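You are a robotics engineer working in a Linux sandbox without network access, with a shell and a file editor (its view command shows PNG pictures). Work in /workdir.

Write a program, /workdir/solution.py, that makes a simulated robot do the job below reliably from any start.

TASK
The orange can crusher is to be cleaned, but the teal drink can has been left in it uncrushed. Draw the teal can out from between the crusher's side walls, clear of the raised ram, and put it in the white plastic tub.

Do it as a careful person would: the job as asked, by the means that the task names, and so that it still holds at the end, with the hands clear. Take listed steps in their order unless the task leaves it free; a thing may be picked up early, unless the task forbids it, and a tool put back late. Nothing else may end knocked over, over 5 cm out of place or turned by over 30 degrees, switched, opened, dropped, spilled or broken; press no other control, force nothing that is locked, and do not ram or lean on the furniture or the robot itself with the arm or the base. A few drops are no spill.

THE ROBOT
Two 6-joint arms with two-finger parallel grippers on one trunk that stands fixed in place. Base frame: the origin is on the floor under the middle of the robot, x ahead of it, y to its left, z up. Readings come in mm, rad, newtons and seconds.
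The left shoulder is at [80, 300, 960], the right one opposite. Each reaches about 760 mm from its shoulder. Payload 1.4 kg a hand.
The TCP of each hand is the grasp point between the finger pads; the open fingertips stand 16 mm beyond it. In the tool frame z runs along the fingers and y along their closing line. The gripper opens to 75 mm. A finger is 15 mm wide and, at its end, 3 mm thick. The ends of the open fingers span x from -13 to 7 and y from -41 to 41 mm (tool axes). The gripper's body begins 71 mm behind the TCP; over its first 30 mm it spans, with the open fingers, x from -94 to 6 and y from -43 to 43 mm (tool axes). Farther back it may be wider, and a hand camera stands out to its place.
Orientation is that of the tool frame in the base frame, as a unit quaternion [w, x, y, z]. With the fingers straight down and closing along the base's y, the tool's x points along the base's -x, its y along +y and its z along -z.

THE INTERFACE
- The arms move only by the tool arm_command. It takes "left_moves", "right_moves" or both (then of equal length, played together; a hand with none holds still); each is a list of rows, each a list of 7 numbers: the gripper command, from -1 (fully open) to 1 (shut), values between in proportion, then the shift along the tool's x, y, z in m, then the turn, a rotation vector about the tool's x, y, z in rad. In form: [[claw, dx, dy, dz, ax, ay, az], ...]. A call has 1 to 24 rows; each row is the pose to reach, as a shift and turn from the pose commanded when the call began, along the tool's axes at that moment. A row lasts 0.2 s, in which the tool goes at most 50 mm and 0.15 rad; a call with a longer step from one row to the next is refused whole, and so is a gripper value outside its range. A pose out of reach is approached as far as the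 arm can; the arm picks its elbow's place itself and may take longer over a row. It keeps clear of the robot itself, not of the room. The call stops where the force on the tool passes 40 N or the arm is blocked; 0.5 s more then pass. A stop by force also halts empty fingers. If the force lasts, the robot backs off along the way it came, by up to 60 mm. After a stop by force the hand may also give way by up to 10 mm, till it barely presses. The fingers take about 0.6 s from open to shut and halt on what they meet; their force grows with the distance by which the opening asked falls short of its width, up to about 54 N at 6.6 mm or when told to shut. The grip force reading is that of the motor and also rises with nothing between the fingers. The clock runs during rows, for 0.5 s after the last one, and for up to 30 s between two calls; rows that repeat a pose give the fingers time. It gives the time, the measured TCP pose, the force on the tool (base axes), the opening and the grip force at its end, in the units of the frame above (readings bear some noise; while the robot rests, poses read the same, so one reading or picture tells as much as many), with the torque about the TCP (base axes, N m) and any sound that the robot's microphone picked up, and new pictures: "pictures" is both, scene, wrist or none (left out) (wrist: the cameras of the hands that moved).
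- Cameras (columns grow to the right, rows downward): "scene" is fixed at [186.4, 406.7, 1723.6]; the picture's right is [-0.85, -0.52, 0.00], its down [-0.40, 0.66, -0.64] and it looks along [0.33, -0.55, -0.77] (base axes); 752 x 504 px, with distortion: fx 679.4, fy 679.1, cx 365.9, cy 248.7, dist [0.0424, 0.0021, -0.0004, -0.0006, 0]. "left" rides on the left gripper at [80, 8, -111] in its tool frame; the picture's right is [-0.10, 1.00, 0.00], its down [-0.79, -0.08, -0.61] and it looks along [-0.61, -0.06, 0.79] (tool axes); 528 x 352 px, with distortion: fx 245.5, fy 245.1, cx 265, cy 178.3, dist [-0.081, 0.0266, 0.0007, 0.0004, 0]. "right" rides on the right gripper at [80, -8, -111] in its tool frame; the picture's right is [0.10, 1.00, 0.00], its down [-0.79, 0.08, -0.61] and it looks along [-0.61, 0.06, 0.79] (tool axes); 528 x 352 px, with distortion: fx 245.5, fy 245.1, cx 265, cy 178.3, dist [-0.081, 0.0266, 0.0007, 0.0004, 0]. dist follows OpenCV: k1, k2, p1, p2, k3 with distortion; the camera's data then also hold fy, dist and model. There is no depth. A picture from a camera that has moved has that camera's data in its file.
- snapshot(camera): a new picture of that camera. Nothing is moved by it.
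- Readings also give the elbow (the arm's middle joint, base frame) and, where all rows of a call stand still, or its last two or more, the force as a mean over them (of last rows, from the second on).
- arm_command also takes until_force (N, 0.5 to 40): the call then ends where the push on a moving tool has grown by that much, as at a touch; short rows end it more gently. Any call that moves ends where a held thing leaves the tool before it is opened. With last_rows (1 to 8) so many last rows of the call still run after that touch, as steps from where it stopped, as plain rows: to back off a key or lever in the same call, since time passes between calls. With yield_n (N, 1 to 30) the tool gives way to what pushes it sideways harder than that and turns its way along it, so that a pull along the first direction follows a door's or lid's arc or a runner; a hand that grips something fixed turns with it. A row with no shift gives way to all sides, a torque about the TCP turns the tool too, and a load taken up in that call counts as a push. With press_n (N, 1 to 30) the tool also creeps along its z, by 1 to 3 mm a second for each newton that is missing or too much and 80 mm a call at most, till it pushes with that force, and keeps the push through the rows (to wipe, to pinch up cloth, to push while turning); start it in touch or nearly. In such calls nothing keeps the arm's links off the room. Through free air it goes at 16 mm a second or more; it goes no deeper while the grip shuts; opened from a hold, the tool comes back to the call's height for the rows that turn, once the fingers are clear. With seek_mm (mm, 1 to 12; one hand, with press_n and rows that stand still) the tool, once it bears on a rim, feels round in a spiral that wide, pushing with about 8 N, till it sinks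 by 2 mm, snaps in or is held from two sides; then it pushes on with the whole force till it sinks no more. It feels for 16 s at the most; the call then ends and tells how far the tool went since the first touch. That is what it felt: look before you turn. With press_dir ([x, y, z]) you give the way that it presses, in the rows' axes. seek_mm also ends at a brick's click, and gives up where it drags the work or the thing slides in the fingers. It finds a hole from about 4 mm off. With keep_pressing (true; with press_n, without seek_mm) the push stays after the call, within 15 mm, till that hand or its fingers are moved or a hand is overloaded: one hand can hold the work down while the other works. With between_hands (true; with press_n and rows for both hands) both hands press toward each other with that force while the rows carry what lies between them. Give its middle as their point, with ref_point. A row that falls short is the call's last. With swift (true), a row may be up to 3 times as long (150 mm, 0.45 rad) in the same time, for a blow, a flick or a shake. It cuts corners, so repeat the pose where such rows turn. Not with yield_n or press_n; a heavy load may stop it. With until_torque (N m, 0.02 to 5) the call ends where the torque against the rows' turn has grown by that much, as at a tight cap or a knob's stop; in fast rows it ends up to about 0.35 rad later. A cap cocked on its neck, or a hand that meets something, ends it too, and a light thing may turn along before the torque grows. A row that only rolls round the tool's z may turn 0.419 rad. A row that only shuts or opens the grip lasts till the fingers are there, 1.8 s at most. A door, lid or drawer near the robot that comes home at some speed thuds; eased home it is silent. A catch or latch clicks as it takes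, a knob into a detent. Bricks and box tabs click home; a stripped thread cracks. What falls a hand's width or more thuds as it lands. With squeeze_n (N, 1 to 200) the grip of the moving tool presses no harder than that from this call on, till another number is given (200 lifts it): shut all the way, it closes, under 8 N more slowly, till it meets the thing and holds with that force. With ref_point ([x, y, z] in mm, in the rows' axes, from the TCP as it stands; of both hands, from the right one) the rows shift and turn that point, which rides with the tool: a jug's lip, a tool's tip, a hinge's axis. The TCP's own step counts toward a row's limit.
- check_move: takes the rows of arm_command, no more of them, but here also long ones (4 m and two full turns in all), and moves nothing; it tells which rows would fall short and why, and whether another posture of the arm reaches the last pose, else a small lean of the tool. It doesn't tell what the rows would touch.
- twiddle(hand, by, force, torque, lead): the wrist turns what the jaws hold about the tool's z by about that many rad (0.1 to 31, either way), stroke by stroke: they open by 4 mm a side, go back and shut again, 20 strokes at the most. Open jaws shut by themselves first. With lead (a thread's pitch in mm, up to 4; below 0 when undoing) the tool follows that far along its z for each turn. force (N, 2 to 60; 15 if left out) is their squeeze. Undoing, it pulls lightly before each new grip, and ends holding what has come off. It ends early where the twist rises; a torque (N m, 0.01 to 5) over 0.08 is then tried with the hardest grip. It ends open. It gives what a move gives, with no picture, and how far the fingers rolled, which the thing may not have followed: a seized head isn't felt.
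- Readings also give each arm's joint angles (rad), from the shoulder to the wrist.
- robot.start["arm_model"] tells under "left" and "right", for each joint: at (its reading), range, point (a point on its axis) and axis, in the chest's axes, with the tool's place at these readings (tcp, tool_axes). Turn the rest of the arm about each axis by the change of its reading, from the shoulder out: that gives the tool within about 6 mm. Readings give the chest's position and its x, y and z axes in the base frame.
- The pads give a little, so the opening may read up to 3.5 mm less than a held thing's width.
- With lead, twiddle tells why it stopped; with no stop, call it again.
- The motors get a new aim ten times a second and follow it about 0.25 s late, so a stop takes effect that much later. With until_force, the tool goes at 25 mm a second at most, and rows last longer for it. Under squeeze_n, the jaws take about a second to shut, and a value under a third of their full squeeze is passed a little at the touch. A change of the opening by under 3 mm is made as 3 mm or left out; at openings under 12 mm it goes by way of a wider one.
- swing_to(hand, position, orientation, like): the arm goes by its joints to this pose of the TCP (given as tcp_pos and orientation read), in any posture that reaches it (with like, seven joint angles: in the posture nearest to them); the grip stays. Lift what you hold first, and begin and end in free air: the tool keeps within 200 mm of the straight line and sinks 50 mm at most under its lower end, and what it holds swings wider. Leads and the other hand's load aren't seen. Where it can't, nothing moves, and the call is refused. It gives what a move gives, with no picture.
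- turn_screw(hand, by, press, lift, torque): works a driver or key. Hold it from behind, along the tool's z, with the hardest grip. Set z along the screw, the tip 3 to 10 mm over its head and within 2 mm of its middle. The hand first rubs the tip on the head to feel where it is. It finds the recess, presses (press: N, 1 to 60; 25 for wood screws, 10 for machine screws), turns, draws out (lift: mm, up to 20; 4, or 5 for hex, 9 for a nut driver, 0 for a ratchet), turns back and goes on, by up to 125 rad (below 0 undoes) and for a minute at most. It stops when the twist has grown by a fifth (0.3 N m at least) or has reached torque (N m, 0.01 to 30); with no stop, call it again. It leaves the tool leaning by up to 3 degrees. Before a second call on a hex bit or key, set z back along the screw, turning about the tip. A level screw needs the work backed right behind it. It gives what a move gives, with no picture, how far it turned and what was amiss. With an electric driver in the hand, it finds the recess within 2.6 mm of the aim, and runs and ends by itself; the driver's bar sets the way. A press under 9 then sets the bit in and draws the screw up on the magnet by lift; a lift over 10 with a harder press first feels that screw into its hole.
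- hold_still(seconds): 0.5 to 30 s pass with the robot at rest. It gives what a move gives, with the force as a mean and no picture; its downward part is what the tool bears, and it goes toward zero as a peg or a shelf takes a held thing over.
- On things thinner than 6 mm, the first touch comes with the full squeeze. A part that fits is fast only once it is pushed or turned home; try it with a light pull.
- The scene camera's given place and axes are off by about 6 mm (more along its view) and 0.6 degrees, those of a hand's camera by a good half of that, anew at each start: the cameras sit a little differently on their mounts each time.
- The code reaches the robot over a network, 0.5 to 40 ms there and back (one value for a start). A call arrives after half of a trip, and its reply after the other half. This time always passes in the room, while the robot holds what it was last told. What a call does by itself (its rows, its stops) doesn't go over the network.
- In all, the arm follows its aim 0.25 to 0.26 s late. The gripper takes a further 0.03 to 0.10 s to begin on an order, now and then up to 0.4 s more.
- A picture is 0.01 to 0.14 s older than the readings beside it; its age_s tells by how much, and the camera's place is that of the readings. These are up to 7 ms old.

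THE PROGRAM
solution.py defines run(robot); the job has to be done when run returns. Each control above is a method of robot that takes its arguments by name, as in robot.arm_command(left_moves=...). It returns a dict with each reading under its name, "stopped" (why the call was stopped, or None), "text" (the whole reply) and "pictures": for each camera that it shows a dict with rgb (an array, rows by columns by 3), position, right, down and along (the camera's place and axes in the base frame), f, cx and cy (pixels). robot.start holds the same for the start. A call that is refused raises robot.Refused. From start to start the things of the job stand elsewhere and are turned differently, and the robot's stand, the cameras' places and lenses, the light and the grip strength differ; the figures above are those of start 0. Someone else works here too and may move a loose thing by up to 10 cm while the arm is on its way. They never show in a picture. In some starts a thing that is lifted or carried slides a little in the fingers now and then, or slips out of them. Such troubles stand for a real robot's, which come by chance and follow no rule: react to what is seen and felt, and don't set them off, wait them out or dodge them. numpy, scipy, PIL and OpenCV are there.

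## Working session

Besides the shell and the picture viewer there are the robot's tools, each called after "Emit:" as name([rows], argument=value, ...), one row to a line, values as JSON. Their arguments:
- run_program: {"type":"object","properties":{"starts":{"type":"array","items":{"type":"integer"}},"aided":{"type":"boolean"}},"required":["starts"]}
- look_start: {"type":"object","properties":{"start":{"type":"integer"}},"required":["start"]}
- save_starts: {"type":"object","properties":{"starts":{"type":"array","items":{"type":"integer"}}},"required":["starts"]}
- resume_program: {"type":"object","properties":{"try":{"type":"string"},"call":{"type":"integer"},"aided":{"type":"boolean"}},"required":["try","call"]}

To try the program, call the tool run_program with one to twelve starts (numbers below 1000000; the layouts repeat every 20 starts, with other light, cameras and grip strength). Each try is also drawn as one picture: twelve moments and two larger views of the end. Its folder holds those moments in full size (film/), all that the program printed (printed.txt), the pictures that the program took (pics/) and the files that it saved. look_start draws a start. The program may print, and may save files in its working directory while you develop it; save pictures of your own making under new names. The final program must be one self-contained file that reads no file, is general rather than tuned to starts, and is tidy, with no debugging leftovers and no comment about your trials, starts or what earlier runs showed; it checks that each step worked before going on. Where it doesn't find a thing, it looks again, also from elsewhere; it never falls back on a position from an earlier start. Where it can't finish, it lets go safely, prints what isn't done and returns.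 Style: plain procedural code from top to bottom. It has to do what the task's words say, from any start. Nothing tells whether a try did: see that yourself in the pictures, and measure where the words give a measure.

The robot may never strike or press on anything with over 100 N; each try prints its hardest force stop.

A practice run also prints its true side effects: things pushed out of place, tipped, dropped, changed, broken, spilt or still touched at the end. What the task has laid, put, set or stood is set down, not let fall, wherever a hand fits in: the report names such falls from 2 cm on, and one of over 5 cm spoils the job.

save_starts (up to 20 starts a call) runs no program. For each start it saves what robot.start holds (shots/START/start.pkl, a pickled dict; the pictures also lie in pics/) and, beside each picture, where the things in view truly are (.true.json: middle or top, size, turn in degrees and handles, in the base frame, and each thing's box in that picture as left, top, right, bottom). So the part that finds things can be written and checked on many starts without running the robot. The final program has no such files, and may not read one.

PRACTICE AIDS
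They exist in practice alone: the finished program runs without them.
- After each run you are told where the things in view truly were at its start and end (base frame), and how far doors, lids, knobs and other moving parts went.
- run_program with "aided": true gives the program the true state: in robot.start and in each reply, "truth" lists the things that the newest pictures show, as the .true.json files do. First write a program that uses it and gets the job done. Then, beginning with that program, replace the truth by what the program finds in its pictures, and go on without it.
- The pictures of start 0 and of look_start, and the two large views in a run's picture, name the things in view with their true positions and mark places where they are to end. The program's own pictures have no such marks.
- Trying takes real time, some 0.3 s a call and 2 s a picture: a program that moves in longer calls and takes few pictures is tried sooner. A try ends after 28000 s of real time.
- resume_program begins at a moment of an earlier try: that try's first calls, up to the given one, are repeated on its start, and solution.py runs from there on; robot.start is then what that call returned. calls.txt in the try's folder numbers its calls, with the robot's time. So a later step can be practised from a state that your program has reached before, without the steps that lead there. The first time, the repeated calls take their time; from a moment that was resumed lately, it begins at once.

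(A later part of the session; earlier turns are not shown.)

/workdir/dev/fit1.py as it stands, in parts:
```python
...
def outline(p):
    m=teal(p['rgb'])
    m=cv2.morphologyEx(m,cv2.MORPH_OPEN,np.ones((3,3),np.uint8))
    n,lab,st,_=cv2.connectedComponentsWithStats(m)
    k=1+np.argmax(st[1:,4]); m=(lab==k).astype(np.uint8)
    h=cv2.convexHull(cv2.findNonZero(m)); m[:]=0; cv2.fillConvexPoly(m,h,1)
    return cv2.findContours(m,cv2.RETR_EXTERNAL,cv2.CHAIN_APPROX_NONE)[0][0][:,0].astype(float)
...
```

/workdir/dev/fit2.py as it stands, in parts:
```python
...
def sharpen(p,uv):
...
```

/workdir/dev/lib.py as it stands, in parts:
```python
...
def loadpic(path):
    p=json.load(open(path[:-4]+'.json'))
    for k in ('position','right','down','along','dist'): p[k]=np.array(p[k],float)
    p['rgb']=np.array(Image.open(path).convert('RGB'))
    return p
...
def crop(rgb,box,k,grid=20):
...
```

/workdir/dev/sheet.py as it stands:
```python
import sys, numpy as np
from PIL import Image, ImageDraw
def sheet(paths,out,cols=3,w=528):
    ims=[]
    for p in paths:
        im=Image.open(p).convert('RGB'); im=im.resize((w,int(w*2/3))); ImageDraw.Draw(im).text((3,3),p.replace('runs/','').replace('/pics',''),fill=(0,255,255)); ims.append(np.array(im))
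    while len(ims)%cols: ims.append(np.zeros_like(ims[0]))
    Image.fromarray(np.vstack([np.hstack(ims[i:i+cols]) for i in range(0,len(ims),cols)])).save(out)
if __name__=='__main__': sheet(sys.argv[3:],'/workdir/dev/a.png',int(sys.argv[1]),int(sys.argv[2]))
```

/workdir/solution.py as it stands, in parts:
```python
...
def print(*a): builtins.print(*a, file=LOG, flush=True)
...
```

Emit:
run_program(starts=[1,2,3,4,5,6,7,9,10,11,12,13], aided=true)

```text
start 1: the program ran to its end; ended at 26 s after 20 calls; force stops 0; side effects: none; picture: runs/004_start1/film.png
truly, at the start (base frame, mm): empty drink can middle [515.0, 180.0, 947.0], turned 0.0 degrees; food tub middle [606.0, -163.0, 912.0], turned 135.0 degrees; empty tonic bottle middle [550.0, -451.0, 970.0], turned 118.0 degrees; bottle crusher stop button middle [536.0, 500.0, 820.0], slid to -0.0 (shut 0.0, open 4.0); bottle crusher crush button middle [536.0, 580.0, 820.0], slid to -0.0 (shut 0.0, open 4.0); can crusher lever middle [524.0, 180.0, 1168.0], turned to -0.0 degrees (shut 0.0, open 95.0); empty ale bottle middle [828.0, -346.0, 992.0], turned -28.0 degrees
truly, at the end (base frame, mm): empty drink can middle [603.0, -158.0, 941.0], turned -39.0 degrees; food tub middle [606.0, -163.0, 912.0], turned 135.0 degrees; can crusher lever middle [524.0, 180.0, 1168.0], turned to -0.0 degrees (shut 0.0, open 95.0); empty tonic bottle middle [550.0, -451.0, 970.0], turned 118.0 degrees; empty drink can middle [830.0, -120.0, 937.0], turned -166.0 degrees; empty drink can middle [840.0, 45.0, 937.0], turned 23.0 degrees; empty drink can middle [839.0, -202.0, 937.0], turned 8.0 degrees
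truly, parts that move: bottle crusher stop button slides from 0 (shut) to 4 (open) mm: -0 at the start, -0 to -0 on the way, -0 at the end; bottle crusher crush button slides from 0 (shut) to 4 (open) mm: -0 at the start, -0 to -0 on the way, -0 at the end; can crusher lever turns from 0 (shut) to 95 (open) degrees: -0 at the start, -0 to -0 on the way, -0 at the end

start 2: the program ran to its end; ended at 29 s after 22 calls; force stops 0; side effects: none; picture: runs/004_start2/film.png
truly, at the start (base frame, mm): empty drink can middle [515.0, 230.0, 947.0], turned 0.0 degrees; food tub middle [564.0, -95.0, 912.0], turned -175.0 degrees; empty tonic bottle middle [550.0, -401.0, 970.0], turned 118.0 degrees; bottle crusher stop button middle [536.0, 550.0, 820.0], slid to -0.0 (shut 0.0, open 4.0); can crusher lever middle [524.0, 230.0, 1168.0], turned to -0.0 degrees (shut 0.0, open 95.0); bottle crusher crush button middle [536.0, 630.0, 820.0], slid to -0.0 (shut 0.0, open 4.0); empty ale bottle middle [828.0, -296.0, 992.0], turned -28.0 degrees; empty cider bottle middle [832.0, -381.0, 992.0], turned 83.0 degrees
truly, at the end (base frame, mm): empty drink can middle [558.0, -90.0, 941.0], turned -38.0 degrees; food tub middle [564.0, -95.0, 912.0], turned -175.0 degrees; can crusher lever middle [524.0, 230.0, 1168.0], turned to -0.0 degrees (shut 0.0, open 95.0); empty tonic bottle middle [550.0, -401.0, 970.0], turned 118.0 degrees
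truly, parts that move: bottle crusher stop button slides from 0 (shut) to 4 (open) mm: -0 at the start, -0 to -0 on the way, -0 at the end; can crusher lever turns from 0 (shut) to 95 (open) degrees: -0 at the start, -0 to -0 on the way, -0 at the end; bottle crusher crush button slides from 0 (shut) to 4 (open) mm: -0 at the start, -0 to -0 on the way, -0 at the end

start 3: the program ran to its end; ended at 28 s after 21 calls; force stops 0; side effects: none; picture: runs/004_start3/film.png
truly, at the start (base frame, mm): empty drink can middle [565.0, 180.0, 947.0], turned 0.0 degrees; food tub middle [607.0, -167.0, 912.0], turned 50.0 degrees; empty tonic bottle middle [600.0, -451.0, 970.0], turned 118.0 degrees; bottle crusher stop button middle [586.0, 500.0, 820.0], slid to -0.0 (shut 0.0, open 4.0); bottle crusher crush button middle [586.0, 580.0, 820.0], slid to -0.0 (shut 0.0, open 4.0); can crusher lever middle [574.0, 180.0, 1168.0], turned to -0.0 degrees (shut 0.0, open 95.0)
truly, at the end (base frame, mm): empty drink can middle [588.0, -164.0, 941.0], turned -40.0 degrees; food tub middle [607.0, -167.0, 912.0], turned 50.0 degrees; can crusher lever middle [574.0, 180.0, 1168.0], turned to -0.0 degrees (shut 0.0, open 95.0); empty tonic bottle middle [600.0, -451.0, 970.0], turned 118.0 degrees
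truly, parts that move: bottle crusher stop button slides from 0 (shut) to 4 (open) mm: -0 at the start, -0 to -0 on the way, -0 at the end; bottle crusher crush button slides from 0 (shut) to 4 (open) mm: -0 at the start, -0 to -0 on the way, -0 at the end; can crusher lever turns from 0 (shut) to 95 (open) degrees: -0 at the start, -0 to -0 on the way, -0 at the end

start 4: the program ran to its end; ended at 29 s after 21 calls; force stops 0; side effects: none; picture: runs/004_start4/film.png
truly, at the start (base frame, mm): empty drink can middle [515.0, 180.0, 947.0], turned 0.0 degrees; food tub middle [600.0, -167.0, 912.0], turned 93.0 degrees; empty tonic bottle middle [550.0, -451.0, 970.0], turned 118.0 degrees; bottle crusher stop button middle [536.0, 500.0, 820.0], slid to -0.0 (shut 0.0, open 4.0); bottle crusher crush button middle [536.0, 580.0, 820.0], slid to -0.0 (shut 0.0, open 4.0); can crusher lever middle [524.0, 180.0, 1168.0], turned to -0.0 degrees (shut 0.0, open 95.0); empty ale bottle middle [828.0, -346.0, 992.0], turned -28.0 degrees
truly, at the end (base frame, mm): empty drink can middle [589.0, -158.0, 941.0], turned -41.0 degrees; food tub middle [600.0, -167.0, 912.0], turned 93.0 degrees; can crusher lever middle [524.0, 180.0, 1168.0], turned to -0.0 degrees (shut 0.0, open 95.0); empty tonic bottle middle [550.0, -451.0, 970.0], turned 118.0 degrees; empty drink can middle [830.0, -120.0, 937.0], turned -166.0 degrees; empty drink can middle [840.0, 45.0, 937.0], turned 23.0 degrees; empty drink can middle [839.0, -202.0, 937.0], turned 8.0 degrees
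truly, parts that move: bottle crusher stop button slides from 0 (shut) to 4 (open) mm: -0 at the start, -0 to -0 on the way, -0 at the end; bottle crusher crush button slides from 0 (shut) to 4 (open) mm: -0 at the start, -0 to -0 on the way, -0 at the end; can crusher lever turns from 0 (shut) to 95 (open) degrees: -0 at the start, -0 to -0 on the way, -0 at the end

start 5: the program ran to its end; ended at 27 s after 21 calls; force stops 0; side effects: none; picture: runs/004_start5/film.png
truly, at the start (base frame, mm): empty drink can middle [515.0, 180.0, 947.0], turned 0.0 degrees; food tub middle [631.0, -138.0, 912.0], turned -13.0 degrees; empty tonic bottle middle [550.0, -451.0, 970.0], turned 118.0 degrees; bottle crusher stop button middle [536.0, 500.0, 820.0], slid to -0.0 (shut 0.0, open 4.0); bottle crusher crush button middle [536.0, 580.0, 820.0], slid to -0.0 (shut 0.0, open 4.0); can crusher lever middle [524.0, 180.0, 1168.0], turned to -0.0 degrees (shut 0.0, open 95.0); bottle crusher lid middle [671.0, 620.0, 940.0], turned to -0.0 degrees (shut 0.0, open 95.0); empty ale bottle middle [828.0, -346.0, 992.0], turned -28.0 degrees
truly, at the end (base frame, mm): empty drink can middle [626.0, -126.0, 941.0], turned -40.0 degrees; food tub middle [631.0, -138.0, 912.0], turned -13.0 degrees; can crusher lever middle [524.0, 180.0, 1168.0], turned to -0.0 degrees (shut 0.0, open 95.0); empty tonic bottle middle [550.0, -451.0, 970.0], turned 118.0 degrees; empty drink can middle [840.0, 45.0, 937.0], turned 23.0 degrees; empty drink can middle [830.0, -120.0, 937.0], turned -166.0 degrees; empty drink can middle [839.0, -202.0, 937.0], turned 8.0 degrees
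truly, parts that move: bottle crusher stop button slides from 0 (shut) to 4 (open) mm: -0 at the start, -0 to -0 on the way, -0 at the end; bottle crusher crush button slides from 0 (shut) to 4 (open) mm: -0 at the start, -0 to -0 on the way, -0 at the end; can crusher lever turns from 0 (shut) to 95 (open) degrees: -0 at the start, -0 to -0 on the way, -0 at the end; bottle crusher lid turns from 0 (shut) to 95 (open) degrees: -0 at the start, -0 to -0 on the way, -0 at the end

start 6: the program ran to its end; ended at 29 s after 21 calls; force stops 0; side effects: none; picture: runs/004_start6/film.png
truly, at the start (base frame, mm): empty drink can middle [515.0, 130.0, 947.0], turned 0.0 degrees; food tub middle [570.0, -214.0, 912.0], turned 124.0 degrees; bottle crusher stop button middle [536.0, 450.0, 820.0], slid to -0.0 (shut 0.0, open 4.0); empty tonic bottle middle [550.0, -501.0, 970.0], turned 118.0 degrees; bottle crusher crush button middle [536.0, 530.0, 820.0], slid to -0.0 (shut 0.0, open 4.0); can crusher lever middle [524.0, 130.0, 1168.0], turned to -0.0 degrees (shut 0.0, open 95.0); bottle crusher lid middle [671.0, 570.0, 940.0], turned to -0.0 degrees (shut 0.0, open 95.0); empty drink can middle [839.0, -252.0, 937.0], turned 8.0 degrees; empty ale bottle middle [828.0, -396.0, 992.0], turned -28.0 degrees
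truly, at the end (base frame, mm): empty drink can middle [560.0, -201.0, 941.0], turned -50.0 degrees; food tub middle [570.0, -214.0, 912.0], turned 124.0 degrees; can crusher lever middle [524.0, 130.0, 1168.0], turned to -0.0 degrees (shut 0.0, open 95.0); empty tonic bottle middle [550.0, -501.0, 970.0], turned 118.0 degrees; empty drink can middle [830.0, -170.0, 937.0], turned -166.0 degrees; empty drink can middle [840.0, -5.0, 937.0], turned 23.0 degrees
truly, parts that move: bottle crusher stop button slides from 0 (shut) to 4 (open) mm: -0 at the start, -0 to -0 on the way, -0 at the end; bottle crusher crush button slides from 0 (shut) to 4 (open) mm: -0 at the start, -0 to -0 on the way, -0 at the end; can crusher lever turns from 0 (shut) to 95 (open) degrees: -0 at the start, -0 to -0 on the way, -0 at the end; bottle crusher lid turns from 0 (shut) to 95 (open) degrees: -0 at the start, -0 to -0 on the way, -0 at the end

start 7: the program ran to its end; ended at 28 s after 21 calls; force stops 0; side effects: none; picture: runs/004_start7/film.png
truly, at the start (base frame, mm): empty drink can middle [515.0, 180.0, 947.0], turned 0.0 degrees; food tub middle [638.0, -165.0, 912.0], turned 66.0 degrees; empty tonic bottle middle [550.0, -451.0, 970.0], turned 118.0 degrees; bottle crusher stop button middle [536.0, 500.0, 820.0], slid to -0.0 (shut 0.0, open 4.0); bottle crusher crush button middle [536.0, 580.0, 820.0], slid to -0.0 (shut 0.0, open 4.0); can crusher lever middle [524.0, 180.0, 1168.0], turned to -0.0 degrees (shut 0.0, open 95.0); empty ale bottle middle [828.0, -346.0, 992.0], turned -28.0 degrees
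truly, at the end (base frame, mm): empty drink can middle [632.0, -150.0, 941.0], turned -38.0 degrees; food tub middle [638.0, -165.0, 912.0], turned 65.0 degrees; can crusher lever middle [524.0, 180.0, 1168.0], turned to -0.0 degrees (shut 0.0, open 95.0); empty tonic bottle middle [550.0, -451.0, 970.0], turned 118.0 degrees; empty drink can middle [830.0, -120.0, 937.0], turned -166.0 degrees; empty drink can middle [840.0, 45.0, 937.0], turned 23.0 degrees; empty drink can middle [839.0, -202.0, 937.0], turned 8.0 degrees
truly, parts that move: bottle crusher stop button slides from 0 (shut) to 4 (open) mm: -0 at the start, -0 to -0 on the way, -0 at the end; bottle crusher crush button slides from 0 (shut) to 4 (open) mm: -0 at the start, -0 to -0 on the way, -0 at the end; can crusher lever turns from 0 (shut) to 95 (open) degrees: -0 at the start, -0 to -0 on the way, -0 at the end

start 9: the program ran to its end; ended at 29 s after 22 calls; force stops 0; side effects: none; picture: runs/004_start9/film.png
truly, at the start (base frame, mm): empty drink can middle [515.0, 180.0, 947.0], turned 0.0 degrees; food tub middle [559.0, -142.0, 912.0], turned -134.0 degrees; empty tonic bottle middle [550.0, -451.0, 970.0], turned 118.0 degrees; bottle crusher stop button middle [536.0, 500.0, 820.0], slid to -0.0 (shut 0.0, open 4.0); bottle crusher crush button middle [536.0, 580.0, 820.0], slid to -0.0 (shut 0.0, open 4.0); can crusher lever middle [524.0, 180.0, 1168.0], turned to -0.0 degrees (shut 0.0, open 95.0); empty ale bottle middle [828.0, -346.0, 992.0], turned -28.0 degrees
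truly, at the end (base frame, mm): empty drink can middle [560.0, -138.0, 941.0], turned -41.0 degrees; food tub middle [559.0, -142.0, 912.0], turned -134.0 degrees; can crusher lever middle [524.0, 180.0, 1168.0], turned to -0.0 degrees (shut 0.0, open 95.0); empty tonic bottle middle [550.0, -451.0, 970.0], turned 118.0 degrees; empty drink can middle [840.0, 45.0, 937.0], turned 23.0 degrees; empty drink can middle [830.0, -120.0, 937.0], turned -166.0 degrees
truly, parts that move: bottle crusher stop button slides from 0 (shut) to 4 (open) mm: -0 at the start, -0 to -0 on the way, -0 at the end; bottle crusher crush button slides from 0 (shut) to 4 (open) mm: -0 at the start, -0 to -0 on the way, -0 at the end; can crusher lever turns from 0 (shut) to 95 (open) degrees: -0 at the start, -0 to -0 on the way, -0 at the end

start 10: the program ran to its end; ended at 28 s after 21 calls; force stops 0; side effects: none; picture: runs/004_start10/film.png
truly, at the start (base frame, mm): empty drink can middle [515.0, 180.0, 947.0], turned 0.0 degrees; food tub middle [573.0, -151.0, 912.0], turned -58.0 degrees; empty tonic bottle middle [550.0, -451.0, 970.0], turned 118.0 degrees; bottle crusher stop button middle [536.0, 500.0, 820.0], slid to -0.0 (shut 0.0, open 4.0); bottle crusher crush button middle [536.0, 580.0, 820.0], slid to -0.0 (shut 0.0, open 4.0); can crusher lever middle [524.0, 180.0, 1168.0], turned to -0.0 degrees (shut 0.0, open 95.0); bottle crusher lid middle [671.0, 620.0, 940.0], turned to -0.0 degrees (shut 0.0, open 95.0); empty ale bottle middle [828.0, -346.0, 992.0], turned -28.0 degrees
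truly, at the end (base frame, mm): empty drink can middle [573.0, -148.0, 941.0], turned -34.0 degrees; food tub middle [573.0, -151.0, 912.0], turned -58.0 degrees; can crusher lever middle [524.0, 180.0, 1168.0], turned to -0.0 degrees (shut 0.0, open 95.0); empty tonic bottle middle [550.0, -451.0, 970.0], turned 118.0 degrees; empty drink can middle [830.0, -120.0, 937.0], turned -166.0 degrees; empty drink can middle [840.0, 45.0, 937.0], turned 23.0 degrees
truly, parts that move: bottle crusher stop button slides from 0 (shut) to 4 (open) mm: -0 at the start, -0 to -0 on the way, -0 at the end; bottle crusher crush button slides from 0 (shut) to 4 (open) mm: -0 at the start, -0 to -0 on the way, -0 at the end; can crusher lever turns from 0 (shut) to 95 (open) degrees: -0 at the start, -0 to -0 on the way, -0 at the end; bottle crusher lid turns from 0 (shut) to 95 (open) degrees: -0 at the start, -0 to -0 on the way, -0 at the end

start 11: the program ran to its end; ended at 27 s after 20 calls; force stops 0; side effects: none; picture: runs/004_start11/film.png
truly, at the start (base frame, mm): empty drink can middle [565.0, 180.0, 947.0], turned 0.0 degrees; food tub middle [675.0, -133.0, 912.0], turned -129.0 degrees; empty tonic bottle middle [600.0, -451.0, 970.0], turned 118.0 degrees; bottle crusher stop button middle [586.0, 500.0, 820.0], slid to -0.0 (shut 0.0, open 4.0); bottle crusher crush button middle [586.0, 580.0, 820.0], slid to -0.0 (shut 0.0, open 4.0); can crusher lever middle [574.0, 180.0, 1168.0], turned to -0.0 degrees (shut 0.0, open 95.0)
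truly, at the end (base frame, mm): empty drink can middle [660.0, -120.0, 941.0], turned -39.0 degrees; food tub middle [676.0, -134.0, 912.0], turned -129.0 degrees; can crusher lever middle [574.0, 180.0, 1168.0], turned to -0.0 degrees (shut 0.0, open 95.0); empty tonic bottle middle [600.0, -451.0, 970.0], turned 118.0 degrees; empty drink can middle [880.0, -120.0, 937.0], turned -166.0 degrees; empty drink can middle [890.0, 45.0, 937.0], turned 23.0 degrees; empty drink can middle [889.0, -202.0, 937.0], turned 8.0 degrees
truly, parts that move: bottle crusher stop button slides from 0 (shut) to 4 (open) mm: -0 at the start, -0 to -0 on the way, -0 at the end; bottle crusher crush button slides from 0 (shut) to 4 (open) mm: -0 at the start, -0 to -0 on the way, -0 at the end; can crusher lever turns from 0 (shut) to 95 (open) degrees: -0 at the start, -0 to -0 on the way, -0 at the end

start 12: the program ran to its end; ended at 27 s after 21 calls; force stops 0; side effects: none; picture: runs/004_start12/film.png
truly, at the start (base frame, mm): empty drink can middle [515.0, 180.0, 947.0], turned 0.0 degrees; food tub middle [546.0, -130.0, 912.0], turned 148.0 degrees; empty tonic bottle middle [550.0, -451.0, 970.0], turned 118.0 degrees; bottle crusher stop button middle [536.0, 500.0, 820.0], slid to -0.0 (shut 0.0, open 4.0); bottle crusher crush button middle [536.0, 580.0, 820.0], slid to -0.0 (shut 0.0, open 4.0); can crusher lever middle [524.0, 180.0, 1168.0], turned to -0.0 degrees (shut 0.0, open 95.0); bottle crusher lid middle [671.0, 620.0, 940.0], turned to -0.0 degrees (shut 0.0, open 95.0); empty ale bottle middle [828.0, -346.0, 992.0], turned -28.0 degrees
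truly, at the end (base frame, mm): empty drink can middle [521.0, -119.0, 941.0], turned -58.0 degrees; food tub middle [546.0, -130.0, 912.0], turned 148.0 degrees; can crusher lever middle [524.0, 180.0, 1168.0], turned to -0.0 degrees (shut 0.0, open 95.0); empty tonic bottle middle [550.0, -451.0, 970.0], turned 118.0 degrees; empty drink can middle [830.0, -120.0, 937.0], turned -166.0 degrees; empty drink can middle [840.0, 45.0, 937.0], turned 23.0 degrees
truly, parts that move: bottle crusher stop button slides from 0 (shut) to 4 (open) mm: -0 at the start, -0 to -0 on the way, -0 at the end; bottle crusher crush button slides from 0 (shut) to 4 (open) mm: -0 at the start, -0 to -0 on the way, -0 at the end; can crusher lever turns from 0 (shut) to 95 (open) degrees: -0 at the start, -0 to -0 on the way, -0 at the end; bottle crusher lid turns from 0 (shut) to 95 (open) degrees: -0 at the start, -0 to -0 on the way, -0 at the end

start 13: the program ran to its end; ended at 27 s after 21 calls; force stops 0; side effects: none; picture: runs/004_start13/film.png
truly, at the start (base frame, mm): empty drink can middle [515.0, 230.0, 947.0], turned 0.0 degrees; food tub middle [623.0, -84.0, 912.0], turned -49.0 degrees; empty tonic bottle middle [550.0, -401.0, 970.0], turned 118.0 degrees; bottle crusher stop button middle [536.0, 550.0, 820.0], slid to -0.0 (shut 0.0, open 4.0); can crusher lever middle [524.0, 230.0, 1168.0], turned to -0.0 degrees (shut 0.0, open 95.0); bottle crusher crush button middle [536.0, 630.0, 820.0], slid to -0.0 (shut 0.0, open 4.0); empty ale bottle middle [828.0, -296.0, 992.0], turned -28.0 degrees; empty cider bottle middle [832.0, -381.0, 992.0], turned 83.0 degrees
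truly, at the end (base frame, mm): empty drink can middle [622.0, -78.0, 941.0], turned -35.0 degrees; food tub middle [623.0, -84.0, 912.0], turned -49.0 degrees; can crusher lever middle [524.0, 230.0, 1168.0], turned to -0.0 degrees (shut 0.0, open 95.0); empty tonic bottle middle [550.0, -401.0, 970.0], turned 118.0 degrees; empty drink can middle [830.0, -70.0, 937.0], turned -166.0 degrees; empty drink can middle [840.0, 95.0, 937.0], turned 23.0 degrees; empty drink can middle [839.0, -152.0, 937.0], turned 8.0 degrees
truly, parts that move: bottle crusher stop button slides from 0 (shut) to 4 (open) mm: -0 at the start, -0 to -0 on the way, -0 at the end; can crusher lever turns from 0 (shut) to 95 (open) degrees: -0 at the start, -0 to -0 on the way, -0 at the end; bottle crusher crush button slides from 0 (shut) to 4 (open) mm: -0 at the start, -0 to -0 on the way, -0 at the end
```

```bash
cd /workdir; cat > dev/sum1.py <<'EOF'
import re,glob,numpy as np
np.set_printoptions(precision=1,suppress=True,linewidth=200)
def nums(s): return np.array([float(x) for x in re.findall(r'-?\d+\.?\d*',s)])
for d in sorted(glob.glob('runs/004_start*'),key=lambda s:int(s.split('start')[1])):
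    L=open(d+'/log.txt').read().split('\n')
    fits=[nums(l) for l in L if 'fit' in l]; ih=[nums(l) for l in L if 'in hand' in l]
    hv=nums([l for l in L if l.startswith('hover')][0])
    print(d[9:],'tilt',fits[2][3:5],'dy',np.array([f[1] for f in fits])-fits[-1][1],'y0',ih[0][1],'y1',ih[1][1],'x',np.array([v[0] for v in ih[1:]]),'az',np.array([v[5] for v in ih[1:]]),'w',hv[10],'true-read',hv[12:15]-hv[1:4]+[0,0,24])
EOF
python3 dev/sum1.py; tail -22 runs/004_start12/log.txt | cut -c1-170
```

```text
start1 tilt [-6.5 -1.4] dy [-2.4 -0.2  0.4  0.1  0. ] y0 0.7 y1 -0.4 x [24.6 26.3 25.7 24.8 23.9] az [-24.2 -17.7 -19.3 -22.8 -26.5] w 64.0 true-read [  6.    1.8 -14.7]
start2 tilt [-3.6 -1.5] dy [-4.5 -2.3 -1.6 -1.2  0. ] y0 -1.0 y1 -1.5 x [23.4 23.9 23.9 23.9 22.6] az [-27.8 -25.5 -24.8 -23.6 -28.4] w 64.0 true-read [-1.8  2.9 -8.4]
start3 tilt [ 3.9 -4.5] dy [ 1.8  1.8  0.9 -0.1  0. ] y0 -1.0 y1 -1.5 x [22.5 23.7 24.  23.1 22.5] az [-28.7 -25.3 -23.5 -25.7 -27.7] w 64.0 true-read [-6.7 -8.9 47. ]
start4 tilt [-1.1  1.2] dy [2.1 2.5 1.2 0.1 0. ] y0 -0.3 y1 0.8 x [27.7 28.4 28.2 27.9 27.4] az [-26.9 -21.5 -23.  -24.4 -28. ] w 63.8 true-read [-5.3  5.1 -7.7]
start5 tilt [-9.6  2.7] dy [0.1 0.6 0.6 0.  0. ] y0 -0.4 y1 -4.4 x [24.3 25.3 24.9 24.3 23.4] az [-25.2 -21.1 -22.5 -24.3 -24.1] w 63.6 true-read [  1.    7.4 -16.8]
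start6 tilt [-6.5  3.1] dy [-5.3 -2.  -1.3 -1.1  0. ] y0 0.2 y1 0.8 x [23.1 24.5 23.7 24.7 23.7] az [-29.6 -24.  -25.9 -30.4 -34.1] w 63.2 true-read [ -4.9   9.3 -28.4]
start7 tilt [-7.2 -8.3] dy [-4.7 -0.8 -0.7 -1.   0. ] y0 -1.2 y1 -2.2 x [22.6 22.9 23.  23.  21.9] az [-27.2 -26.8 -25.2 -23.7 -28.5] w 63.7 true-read [ -1.1  11.6 -21.5]
start9 tilt [-5.6 13.3] dy [-4.2 -1.5 -1.6 -0.9  0. ] y0 1.0 y1 -2.9 x [25.4 25.1 25.6 25.7 25.2] az [-26.9 -28.2 -25.4 -25.2 -29. ] w 63.8 true-read [  5.3   2.4 -19.8]
start10 tilt [-5.3  1.2] dy [2.6 3.1 1.6 0.8 0. ] y0 0.7 y1 -2.0 x [26.9 26.9 26.  27.8 27.4] az [-20.6 -20.2 -23.4 -24.6 -26.1] w 64.1 true-read [  4.4  -1.9 -11.4]
start11 tilt [-7.1 11.7] dy [-4.4 -1.8 -1.8 -0.7  0. ] y0 1.8 y1 -2.6 x [27.5 28.7 27.8 28.  28.2] az [-22.6 -19.  -22.7 -21.7 -22.2] w 64.0 true-read [ -0.1   3.5 -40. ]
start12 tilt [3.8 0.4] dy [-7.3 -3.4 -1.9 -1.   0. ] y0 -1.6 y1 -4.3 x [25.2 25.4 25.7 25.  25. ] az [-48.  -49.5 -48.1 -48.6 -48.5] w 61.3 true-read [-20.    5.9  12.1]
start13 tilt [-9.2  1.4] dy [-9.3 -6.1 -3.4 -2.   0. ] y0 0.8 y1 4.3 x [22.3 23.1 22.5 22.7 21.8] az [-27.9 -25.  -27.4 -24.8 -27.6] w 64.2 true-read [  5.6   1.7 -18.7]
     fit [526.2 177.2 932.6] [ 4.6  0.3 99.9]
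d20 9.0 at [509.2 177.3 959.5] err [1.8 0.  0.1] F [-6.5, 2.0, 0.5] 75.0 0.1  [([521.0, 179.0, 947.0], 0), ([546.0, -130.0, 912.0], 0)]
     fit [538.8 178.2 923.8] [31.6  5.2 94.7]
d0 10.1 at [550.  178.8 955.1] err [ 3.1 -0.7  6.6] F [-5.7, 1.2, -0.9] 75.0 0.0  [([524.0, 177.0, 947.0], 0), ([546.0, -130.0, 912.0], 0)]
     in hand [24.5 -1.6 -6.3] [-86.5  -1.5 -50.1] centre [531.6 176.6 937.8] [ 3.5  2.4 99.9]
shut 61.3 13.7 11.9
     in hand [25.2 -4.3 -6.9] [-87.7  -3.7 -48. ] centre [531.6 173.5 937.8] [ 6.6  1.  99.8]
lift 12.6 at [548.2 179.4 958.7] err [ -2.7   0.7 -12.4] F [2.5, -1.5, -1.0] 61.3 14.2  
draw 13.9 at [505.4 178.2 969.4] err [ 4.5 -0.5  4.3] F [5.1, -0.1, 0.3] 61.3 13.7  [([479.0, 175.0, 961.0], 1), ([546.0, -130.0, 912.0], 0)]
     in hand [25.4 -4.2 -6.8] [-86.9  -2.8 -49.5] centre [486.2 173.  951.6] [ 3.5  2.6 99.9]
up 15.3 at [ 503.6  179.8 1031.3] err [-2.3  1.1 -3.8] F [-0.6, 0.4, -1.9] 61.3 13.3  [([477.0, 174.0, 1024.0], 0), ([546.0, -130.0, 912.0], 0)]
     in hand [25.7 -4.3 -7.1] [-87.6  -3.4 -48.1] centre [ 483.8  174.5 1013.7] [ 6.4  1.5 99.8]
mid 17.4 at [ 541.8   30.6 1045.8] err [ 0.3  2.3 10.7] F [-3.1, 1.7, -0.3] 61.3 13.7  [([519.0, 35.0, 1036.0], 1), ([546.0, -130.0, 912.0], 0)]
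     in hand [25.  -4.6 -6.1] [-87.4  -2.6 -48.6] centre [ 523.2   34.5 1027.9] [ 4.5 -0.4 99.9]
hover 19.4 at [ 537.  -127.9 1037.9] err [-3.  -3.2  2.8] F [-10.6, 9.2, -5.8] 61.3 13.6  [([517.0, -122.0, 1026.0], 1), ([546.0, -130.0, 912.0], 0)]
     in hand [25.  -4.6 -3.9] [-87.4  -3.3 -48.5] centre [ 520.9 -121.  1019. ] [ 5.2 -2.3 99.8]
low 20.8 at [ 538.5 -127.4  962. ] err [ -1.5  -2.7 -13.1] F [6.6, -6.1, 1.5] 61.3 13.7  [([516.0, -123.0, 949.0], 3), ([546.0, -130.0, 912.0], 0)]
down 21.5 at [ 540.7 -124.1  960. ] err [ 0.7  0.6 -1.1] F [6.2, -6.2, 0.4] 61.3 13.9  
down 22.2 at [ 541.4 -124.1  956.6] err [1.4 0.6 1.5] F [10.5, -9.3, 0.6] 61.3 13.2  
down 23.2 at [ 541.7 -125.6  955. ] err [ 1.7 -0.9  5.9] F [5.7, -5.2, 1.8] 61.3 13.4  
out 25.6 at [ 540.7 -125.3 1015.4] err [-1.1  0.1  0.4] F [-3.2, 3.8, -2.8] 75.0 0.1  
away 27.1 at [ 418.6   -8.3 1034.6] err [ 1.4  0.  -0.4] F [5.3, -4.4, 2.1] 75.0 0.1  [([521.0, -119.0, 941.0], 0), ([546.0, -130.0, 912.0], 0)]
```

```bash
cd /workdir; python3 - <<'EOF'
import sys,glob; sys.path.insert(0,'dev')
from fit2 import *
ims=[]
for f in sorted(glob.glob('runs/004_start12/pics/*left.png'))[4:8]+[sorted(glob.glob(f'runs/004_start{i}/pics/*left.png'))[5] for i in (3,7,9,11)]:
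    p=loadpic(f); uv,g,off=sharpen(p,outline(p))
    im=crop(p['rgb'],(165,0,365,260),2,0)
    for u,v in uv: cv2.circle(im,(int((u-165+.5)*2),int((v+.5)*2)),1,(255,0,255),-1)
    ims.append(im)
Image.fromarray(np.vstack([np.hstack(ims[:4]),np.hstack(ims[4:])])).save('dev/a.png')
import re
def nums(s): return np.array([float(x) for x in re.findall(r'-?\d+\.?\d*',s)])
for d in sorted(glob.glob('runs/004_start*'),key=lambda s:int(s.split('start')[1])):
    L=open(d+'/log.txt').read().split('\n'); o=[]
    for tag in ('draw','up','mid','hover'):
        v=nums([l for l in L if l.startswith(tag)][0]); o.append(v[12:15]-v[1:4]+[0,0,24])
    print(d[9:],*o,'can z',v[14])
EOF
```

```text
start1 [  6.8   2.7 -11.6] [  6.1   2.8 -12. ] [  5.3   1.4 -12.4] [  6.    1.8 -14.7] can z 1027.0
start2 [-2.8  0.7 -5.8] [-3.9  0.5 -5.6] [-3.2  1.7 -6.4] [-1.8  2.9 -8.4] can z 1024.0
start3 [-11.5  -2.6  11.7] [-12.6  -2.7  11.6] [-13.9  -1.2  11.9] [-6.7 -8.9 47. ] can z 1059.0
start4 [-6.2  1.  -2.7] [-7.6  0.2 -3.7] [-6.4  4.7 -4.7] [-5.3  5.1 -7.7] can z 1025.0
start5 [  0.5   3.  -12.6] [  0.2   2.4 -12.6] [  0.3   5.3 -14. ] [  1.    7.4 -16.8] can z 1024.0
start6 [ -2.6   2.7 -12.3] [ -3.4   2.8 -11.7] [ -3.1   6.3 -15.1] [ -4.9   9.3 -28.4] can z 1011.0
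start7 [  0.5   3.6 -16.4] [  0.    2.6 -16.7] [ -2.4   8.  -18.2] [ -1.1  11.6 -21.5] can z 1018.0
start9 [  0.9   3.8 -16.4] [ -0.1   3.4 -15.7] [  5.8   2.  -17.9] [  5.3   2.4 -19.8] can z 1026.0
start10 [ 3.6  1.2 -4.4] [ 2.9  1.9 -5. ] [ 4.3 -0.4 -8.9] [  4.4  -1.9 -11.4] can z 1022.0
start11 [ 4.3  1.4 -7.9] [ 3.1  0.8 -8.1] [ 6.9 -1.1 -8.3] [ -0.1   3.5 -40. ] can z 1004.0
start12 [-26.4  -3.2  15.6] [-26.6  -5.8  16.7] [-22.8   4.4  14.2] [-20.    5.9  12.1] can z 1026.0
start13 [  5.3   3.  -14.7] [  4.   -0.1 -14.9] [  6.2   1.4 -16.4] [  5.6   1.7 -18.7] can z 1025.0
```

View /workdir/dev/a.png

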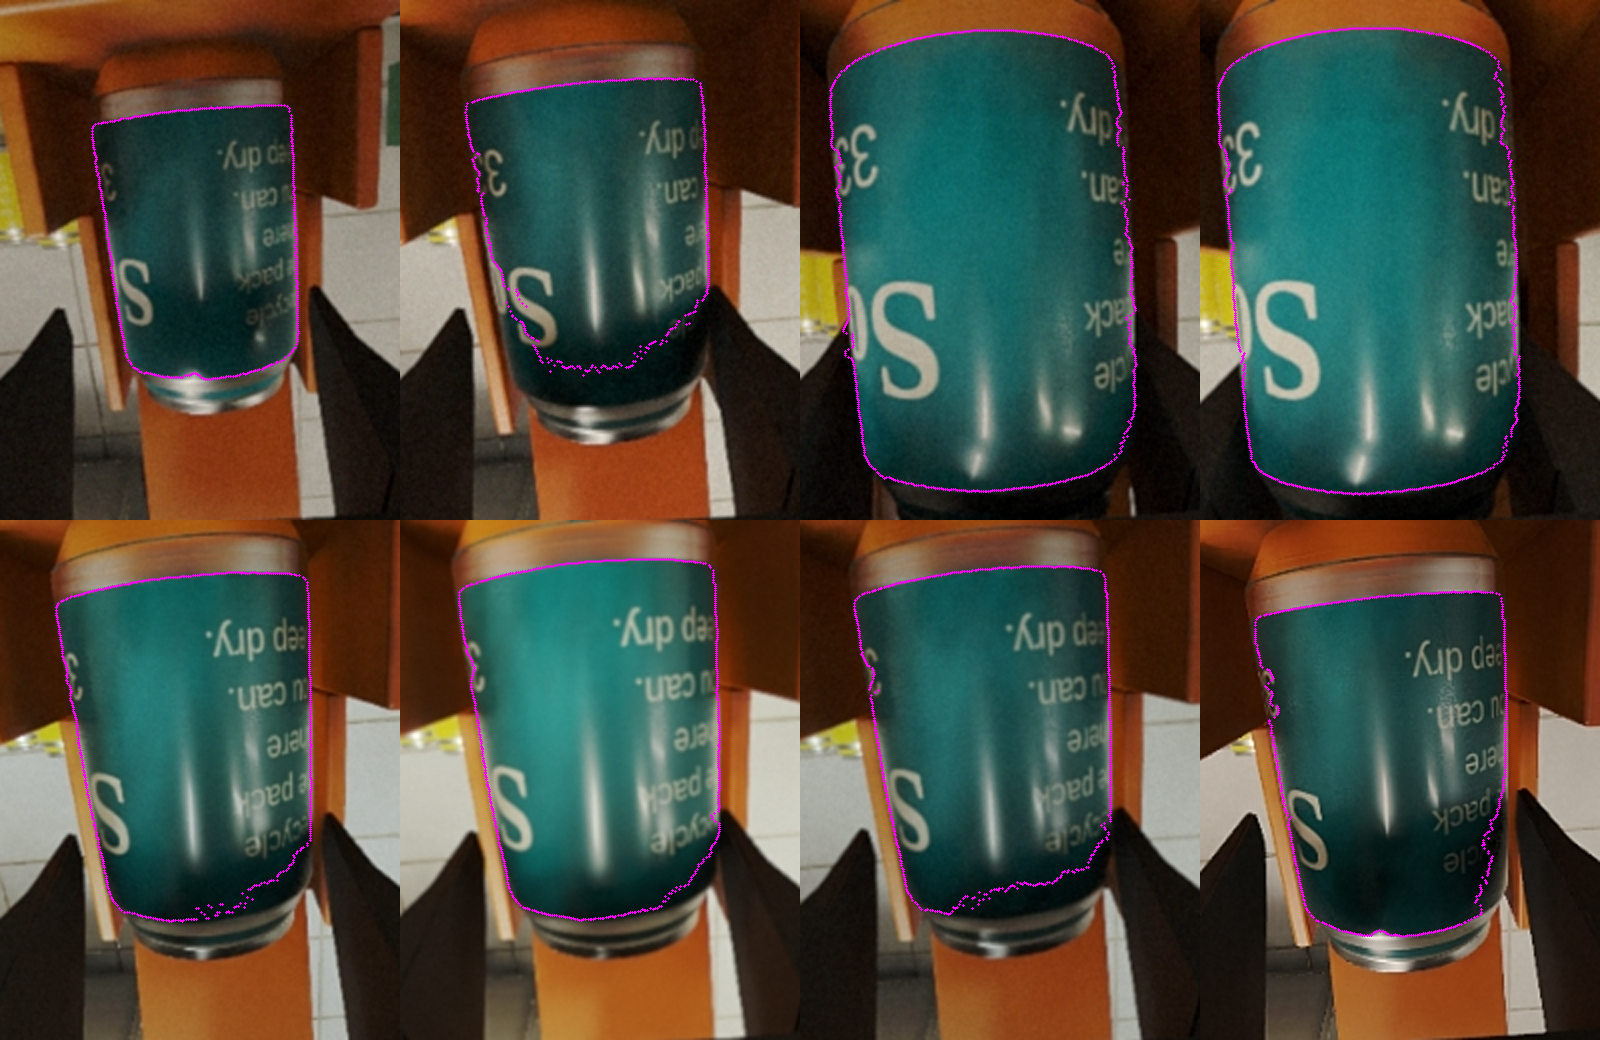

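```bash
cd /workdir; for i in 3 11; do tail -11 runs/004_start$i/log.txt | cut -c1-175; done; python3 dev/sheet.py 4 400 $(for i in 3 11; do ls runs/004_start$i/pics/*scene.png | sed -n '4,7p'; done) $(for i in 3 11; do ls runs/004_start$i/pics/*left.png | tail -3 | head -2; done)
```

```text
     in hand [24.  -1.8 10.6] [-97.2  -0.6 -23.5] centre [ 530.6  185.2 1009.1] [10.1 -5.6 99.3]
mid 17.3 at [ 583.9   14.2 1052.1] err [-1.   1.9 12.8] F [-5.9, 3.9, -2.5] 64.0 13.5  [([570.0, 13.0, 1040.0], 1), ([607.0, -167.0, 912.0], 0)]
     in hand [23.1 -1.7 11.4] [-96.6   0.6 -25.7] centre [ 586.9   11.8 1026.6] [ 3.1 -5.4 99.8]
hover 19.4 at [ 599.7 -158.1 1036. ] err [-1.2  3.7 -3.3] F [0.1, 1.0, 1.2] 64.0 13.3  [([593.0, -167.0, 1059.0], 4), ([607.0, -167.0, 912.0], 0)]
     in hand [22.5 -1.7 11.9] [-96.1   1.5 -27.7] centre [ 602.1 -160.8 1010.7] [ 2.8 -6.5 99.7]
low 20.7 at [ 602.5 -164.  1009.7] err [ 1.6 -2.2 30.4] F [-2.4, 1.4, 2.6] 64.0 13.7  [([587.0, -164.0, 996.0], 4), ([607.0, -167.0, 912.0], 0)]
down 22.9 at [ 600.8 -163.2  958.5] err [-0.1 -1.4 -6.8] F [-1.0, 1.0, 2.7] 64.0 13.4  
down 23.6 at [ 601.6 -163.1  958.2] err [ 0.7 -1.3 -1.1] F [2.7, -1.8, 2.7] 64.0 13.7  
down 24.3 at [ 602.5 -164.3  957.9] err [ 1.6 -2.5  4.6] F [1.2, -0.5, 1.7] 64.0 13.8  
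out 26.7 at [ 600.8 -160.5  983.8] err [  0.3   0.4 -25.9] F [11.3, -9.6, 0.6] 74.9 0.1  
away 28.4 at [ 455.1  -40.1 1032. ] err [-0.8 -0.4  2.3] F [2.0, -1.4, -1.8] 74.9 0.1  [([588.0, -164.0, 941.0], 0), ([607.0, -167.0, 912.0], 0)]
up 15.3 at [ 514.9  177.2 1053.1] err [-2.9  0.4 -5.5] F [0.9, -0.3, -3.1] 64.0 13.1  [([518.0, 178.0, 1021.0], 0), ([675.0, -133.0, 912.0], 0)]
     in hand [27.8 -2.8  7.8] [-97.4  -0.3 -22.7] centre [ 517.3  171.4 1024.8] [-4.1 10.2 99.4]
mid 17.5 at [ 611.1   27.1 1073.3] err [-0.6  1.6 14.7] F [-8.1, 4.0, -2.3] 64.0 13.7  [([618.0, 26.0, 1041.0], 1), ([675.0, -133.0, 912.0], 0)]
     in hand [28.  -3.8  9.6] [-97.6   0.7 -21.7] centre [ 612.3   19.  1044.6] [ 0.7 11.7 99.3]
hover 19.5 at [ 658.1 -115.5 1068. ] err [-2.9  7.6  9.4] F [-4.9, 3.2, 0.1] 64.0 13.3  [([658.0, -112.0, 1004.0], 3), ([675.0, -133.0, 912.0], 0)]
     in hand [28.2 -4.  11.5] [-97.5   1.8 -22.2] centre [ 659.4 -124.9 1038.8] [ 2.3 12.6 99.2]
low 20.9 at [ 662.9 -122.9  979.1] err [  1.9   0.2 -19.5] F [5.3, -2.8, 0.0] 64.0 13.8  [([667.0, -121.0, 944.0], 7), ([676.0, -134.0, 912.0], 0)]
down 21.8 at [ 657.9 -122.9  979.9] err [-3.1  0.2 -4.7] F [13.6, -8.1, -0.4] 64.0 13.1  
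down 22.5 at [ 660.  -123.   983.8] err [-1.   0.1  5.2] F [10.4, -6.2, 0.6] 64.0 13.1  
out 25.0 at [ 660.2 -123.7 1060. ] err [ 0.   1.  12.9] F [-7.4, 5.0, -1.4] 75.1 0.2  
away 26.7 at [ 503.4   -8.3 1062.6] err [ 0.5 -2.  -4.5] F [6.0, -4.6, 1.2] 75.1 0.0  [([660.0, -120.0, 941.0], 0), ([676.0, -134.0, 912.0], 0)]
```

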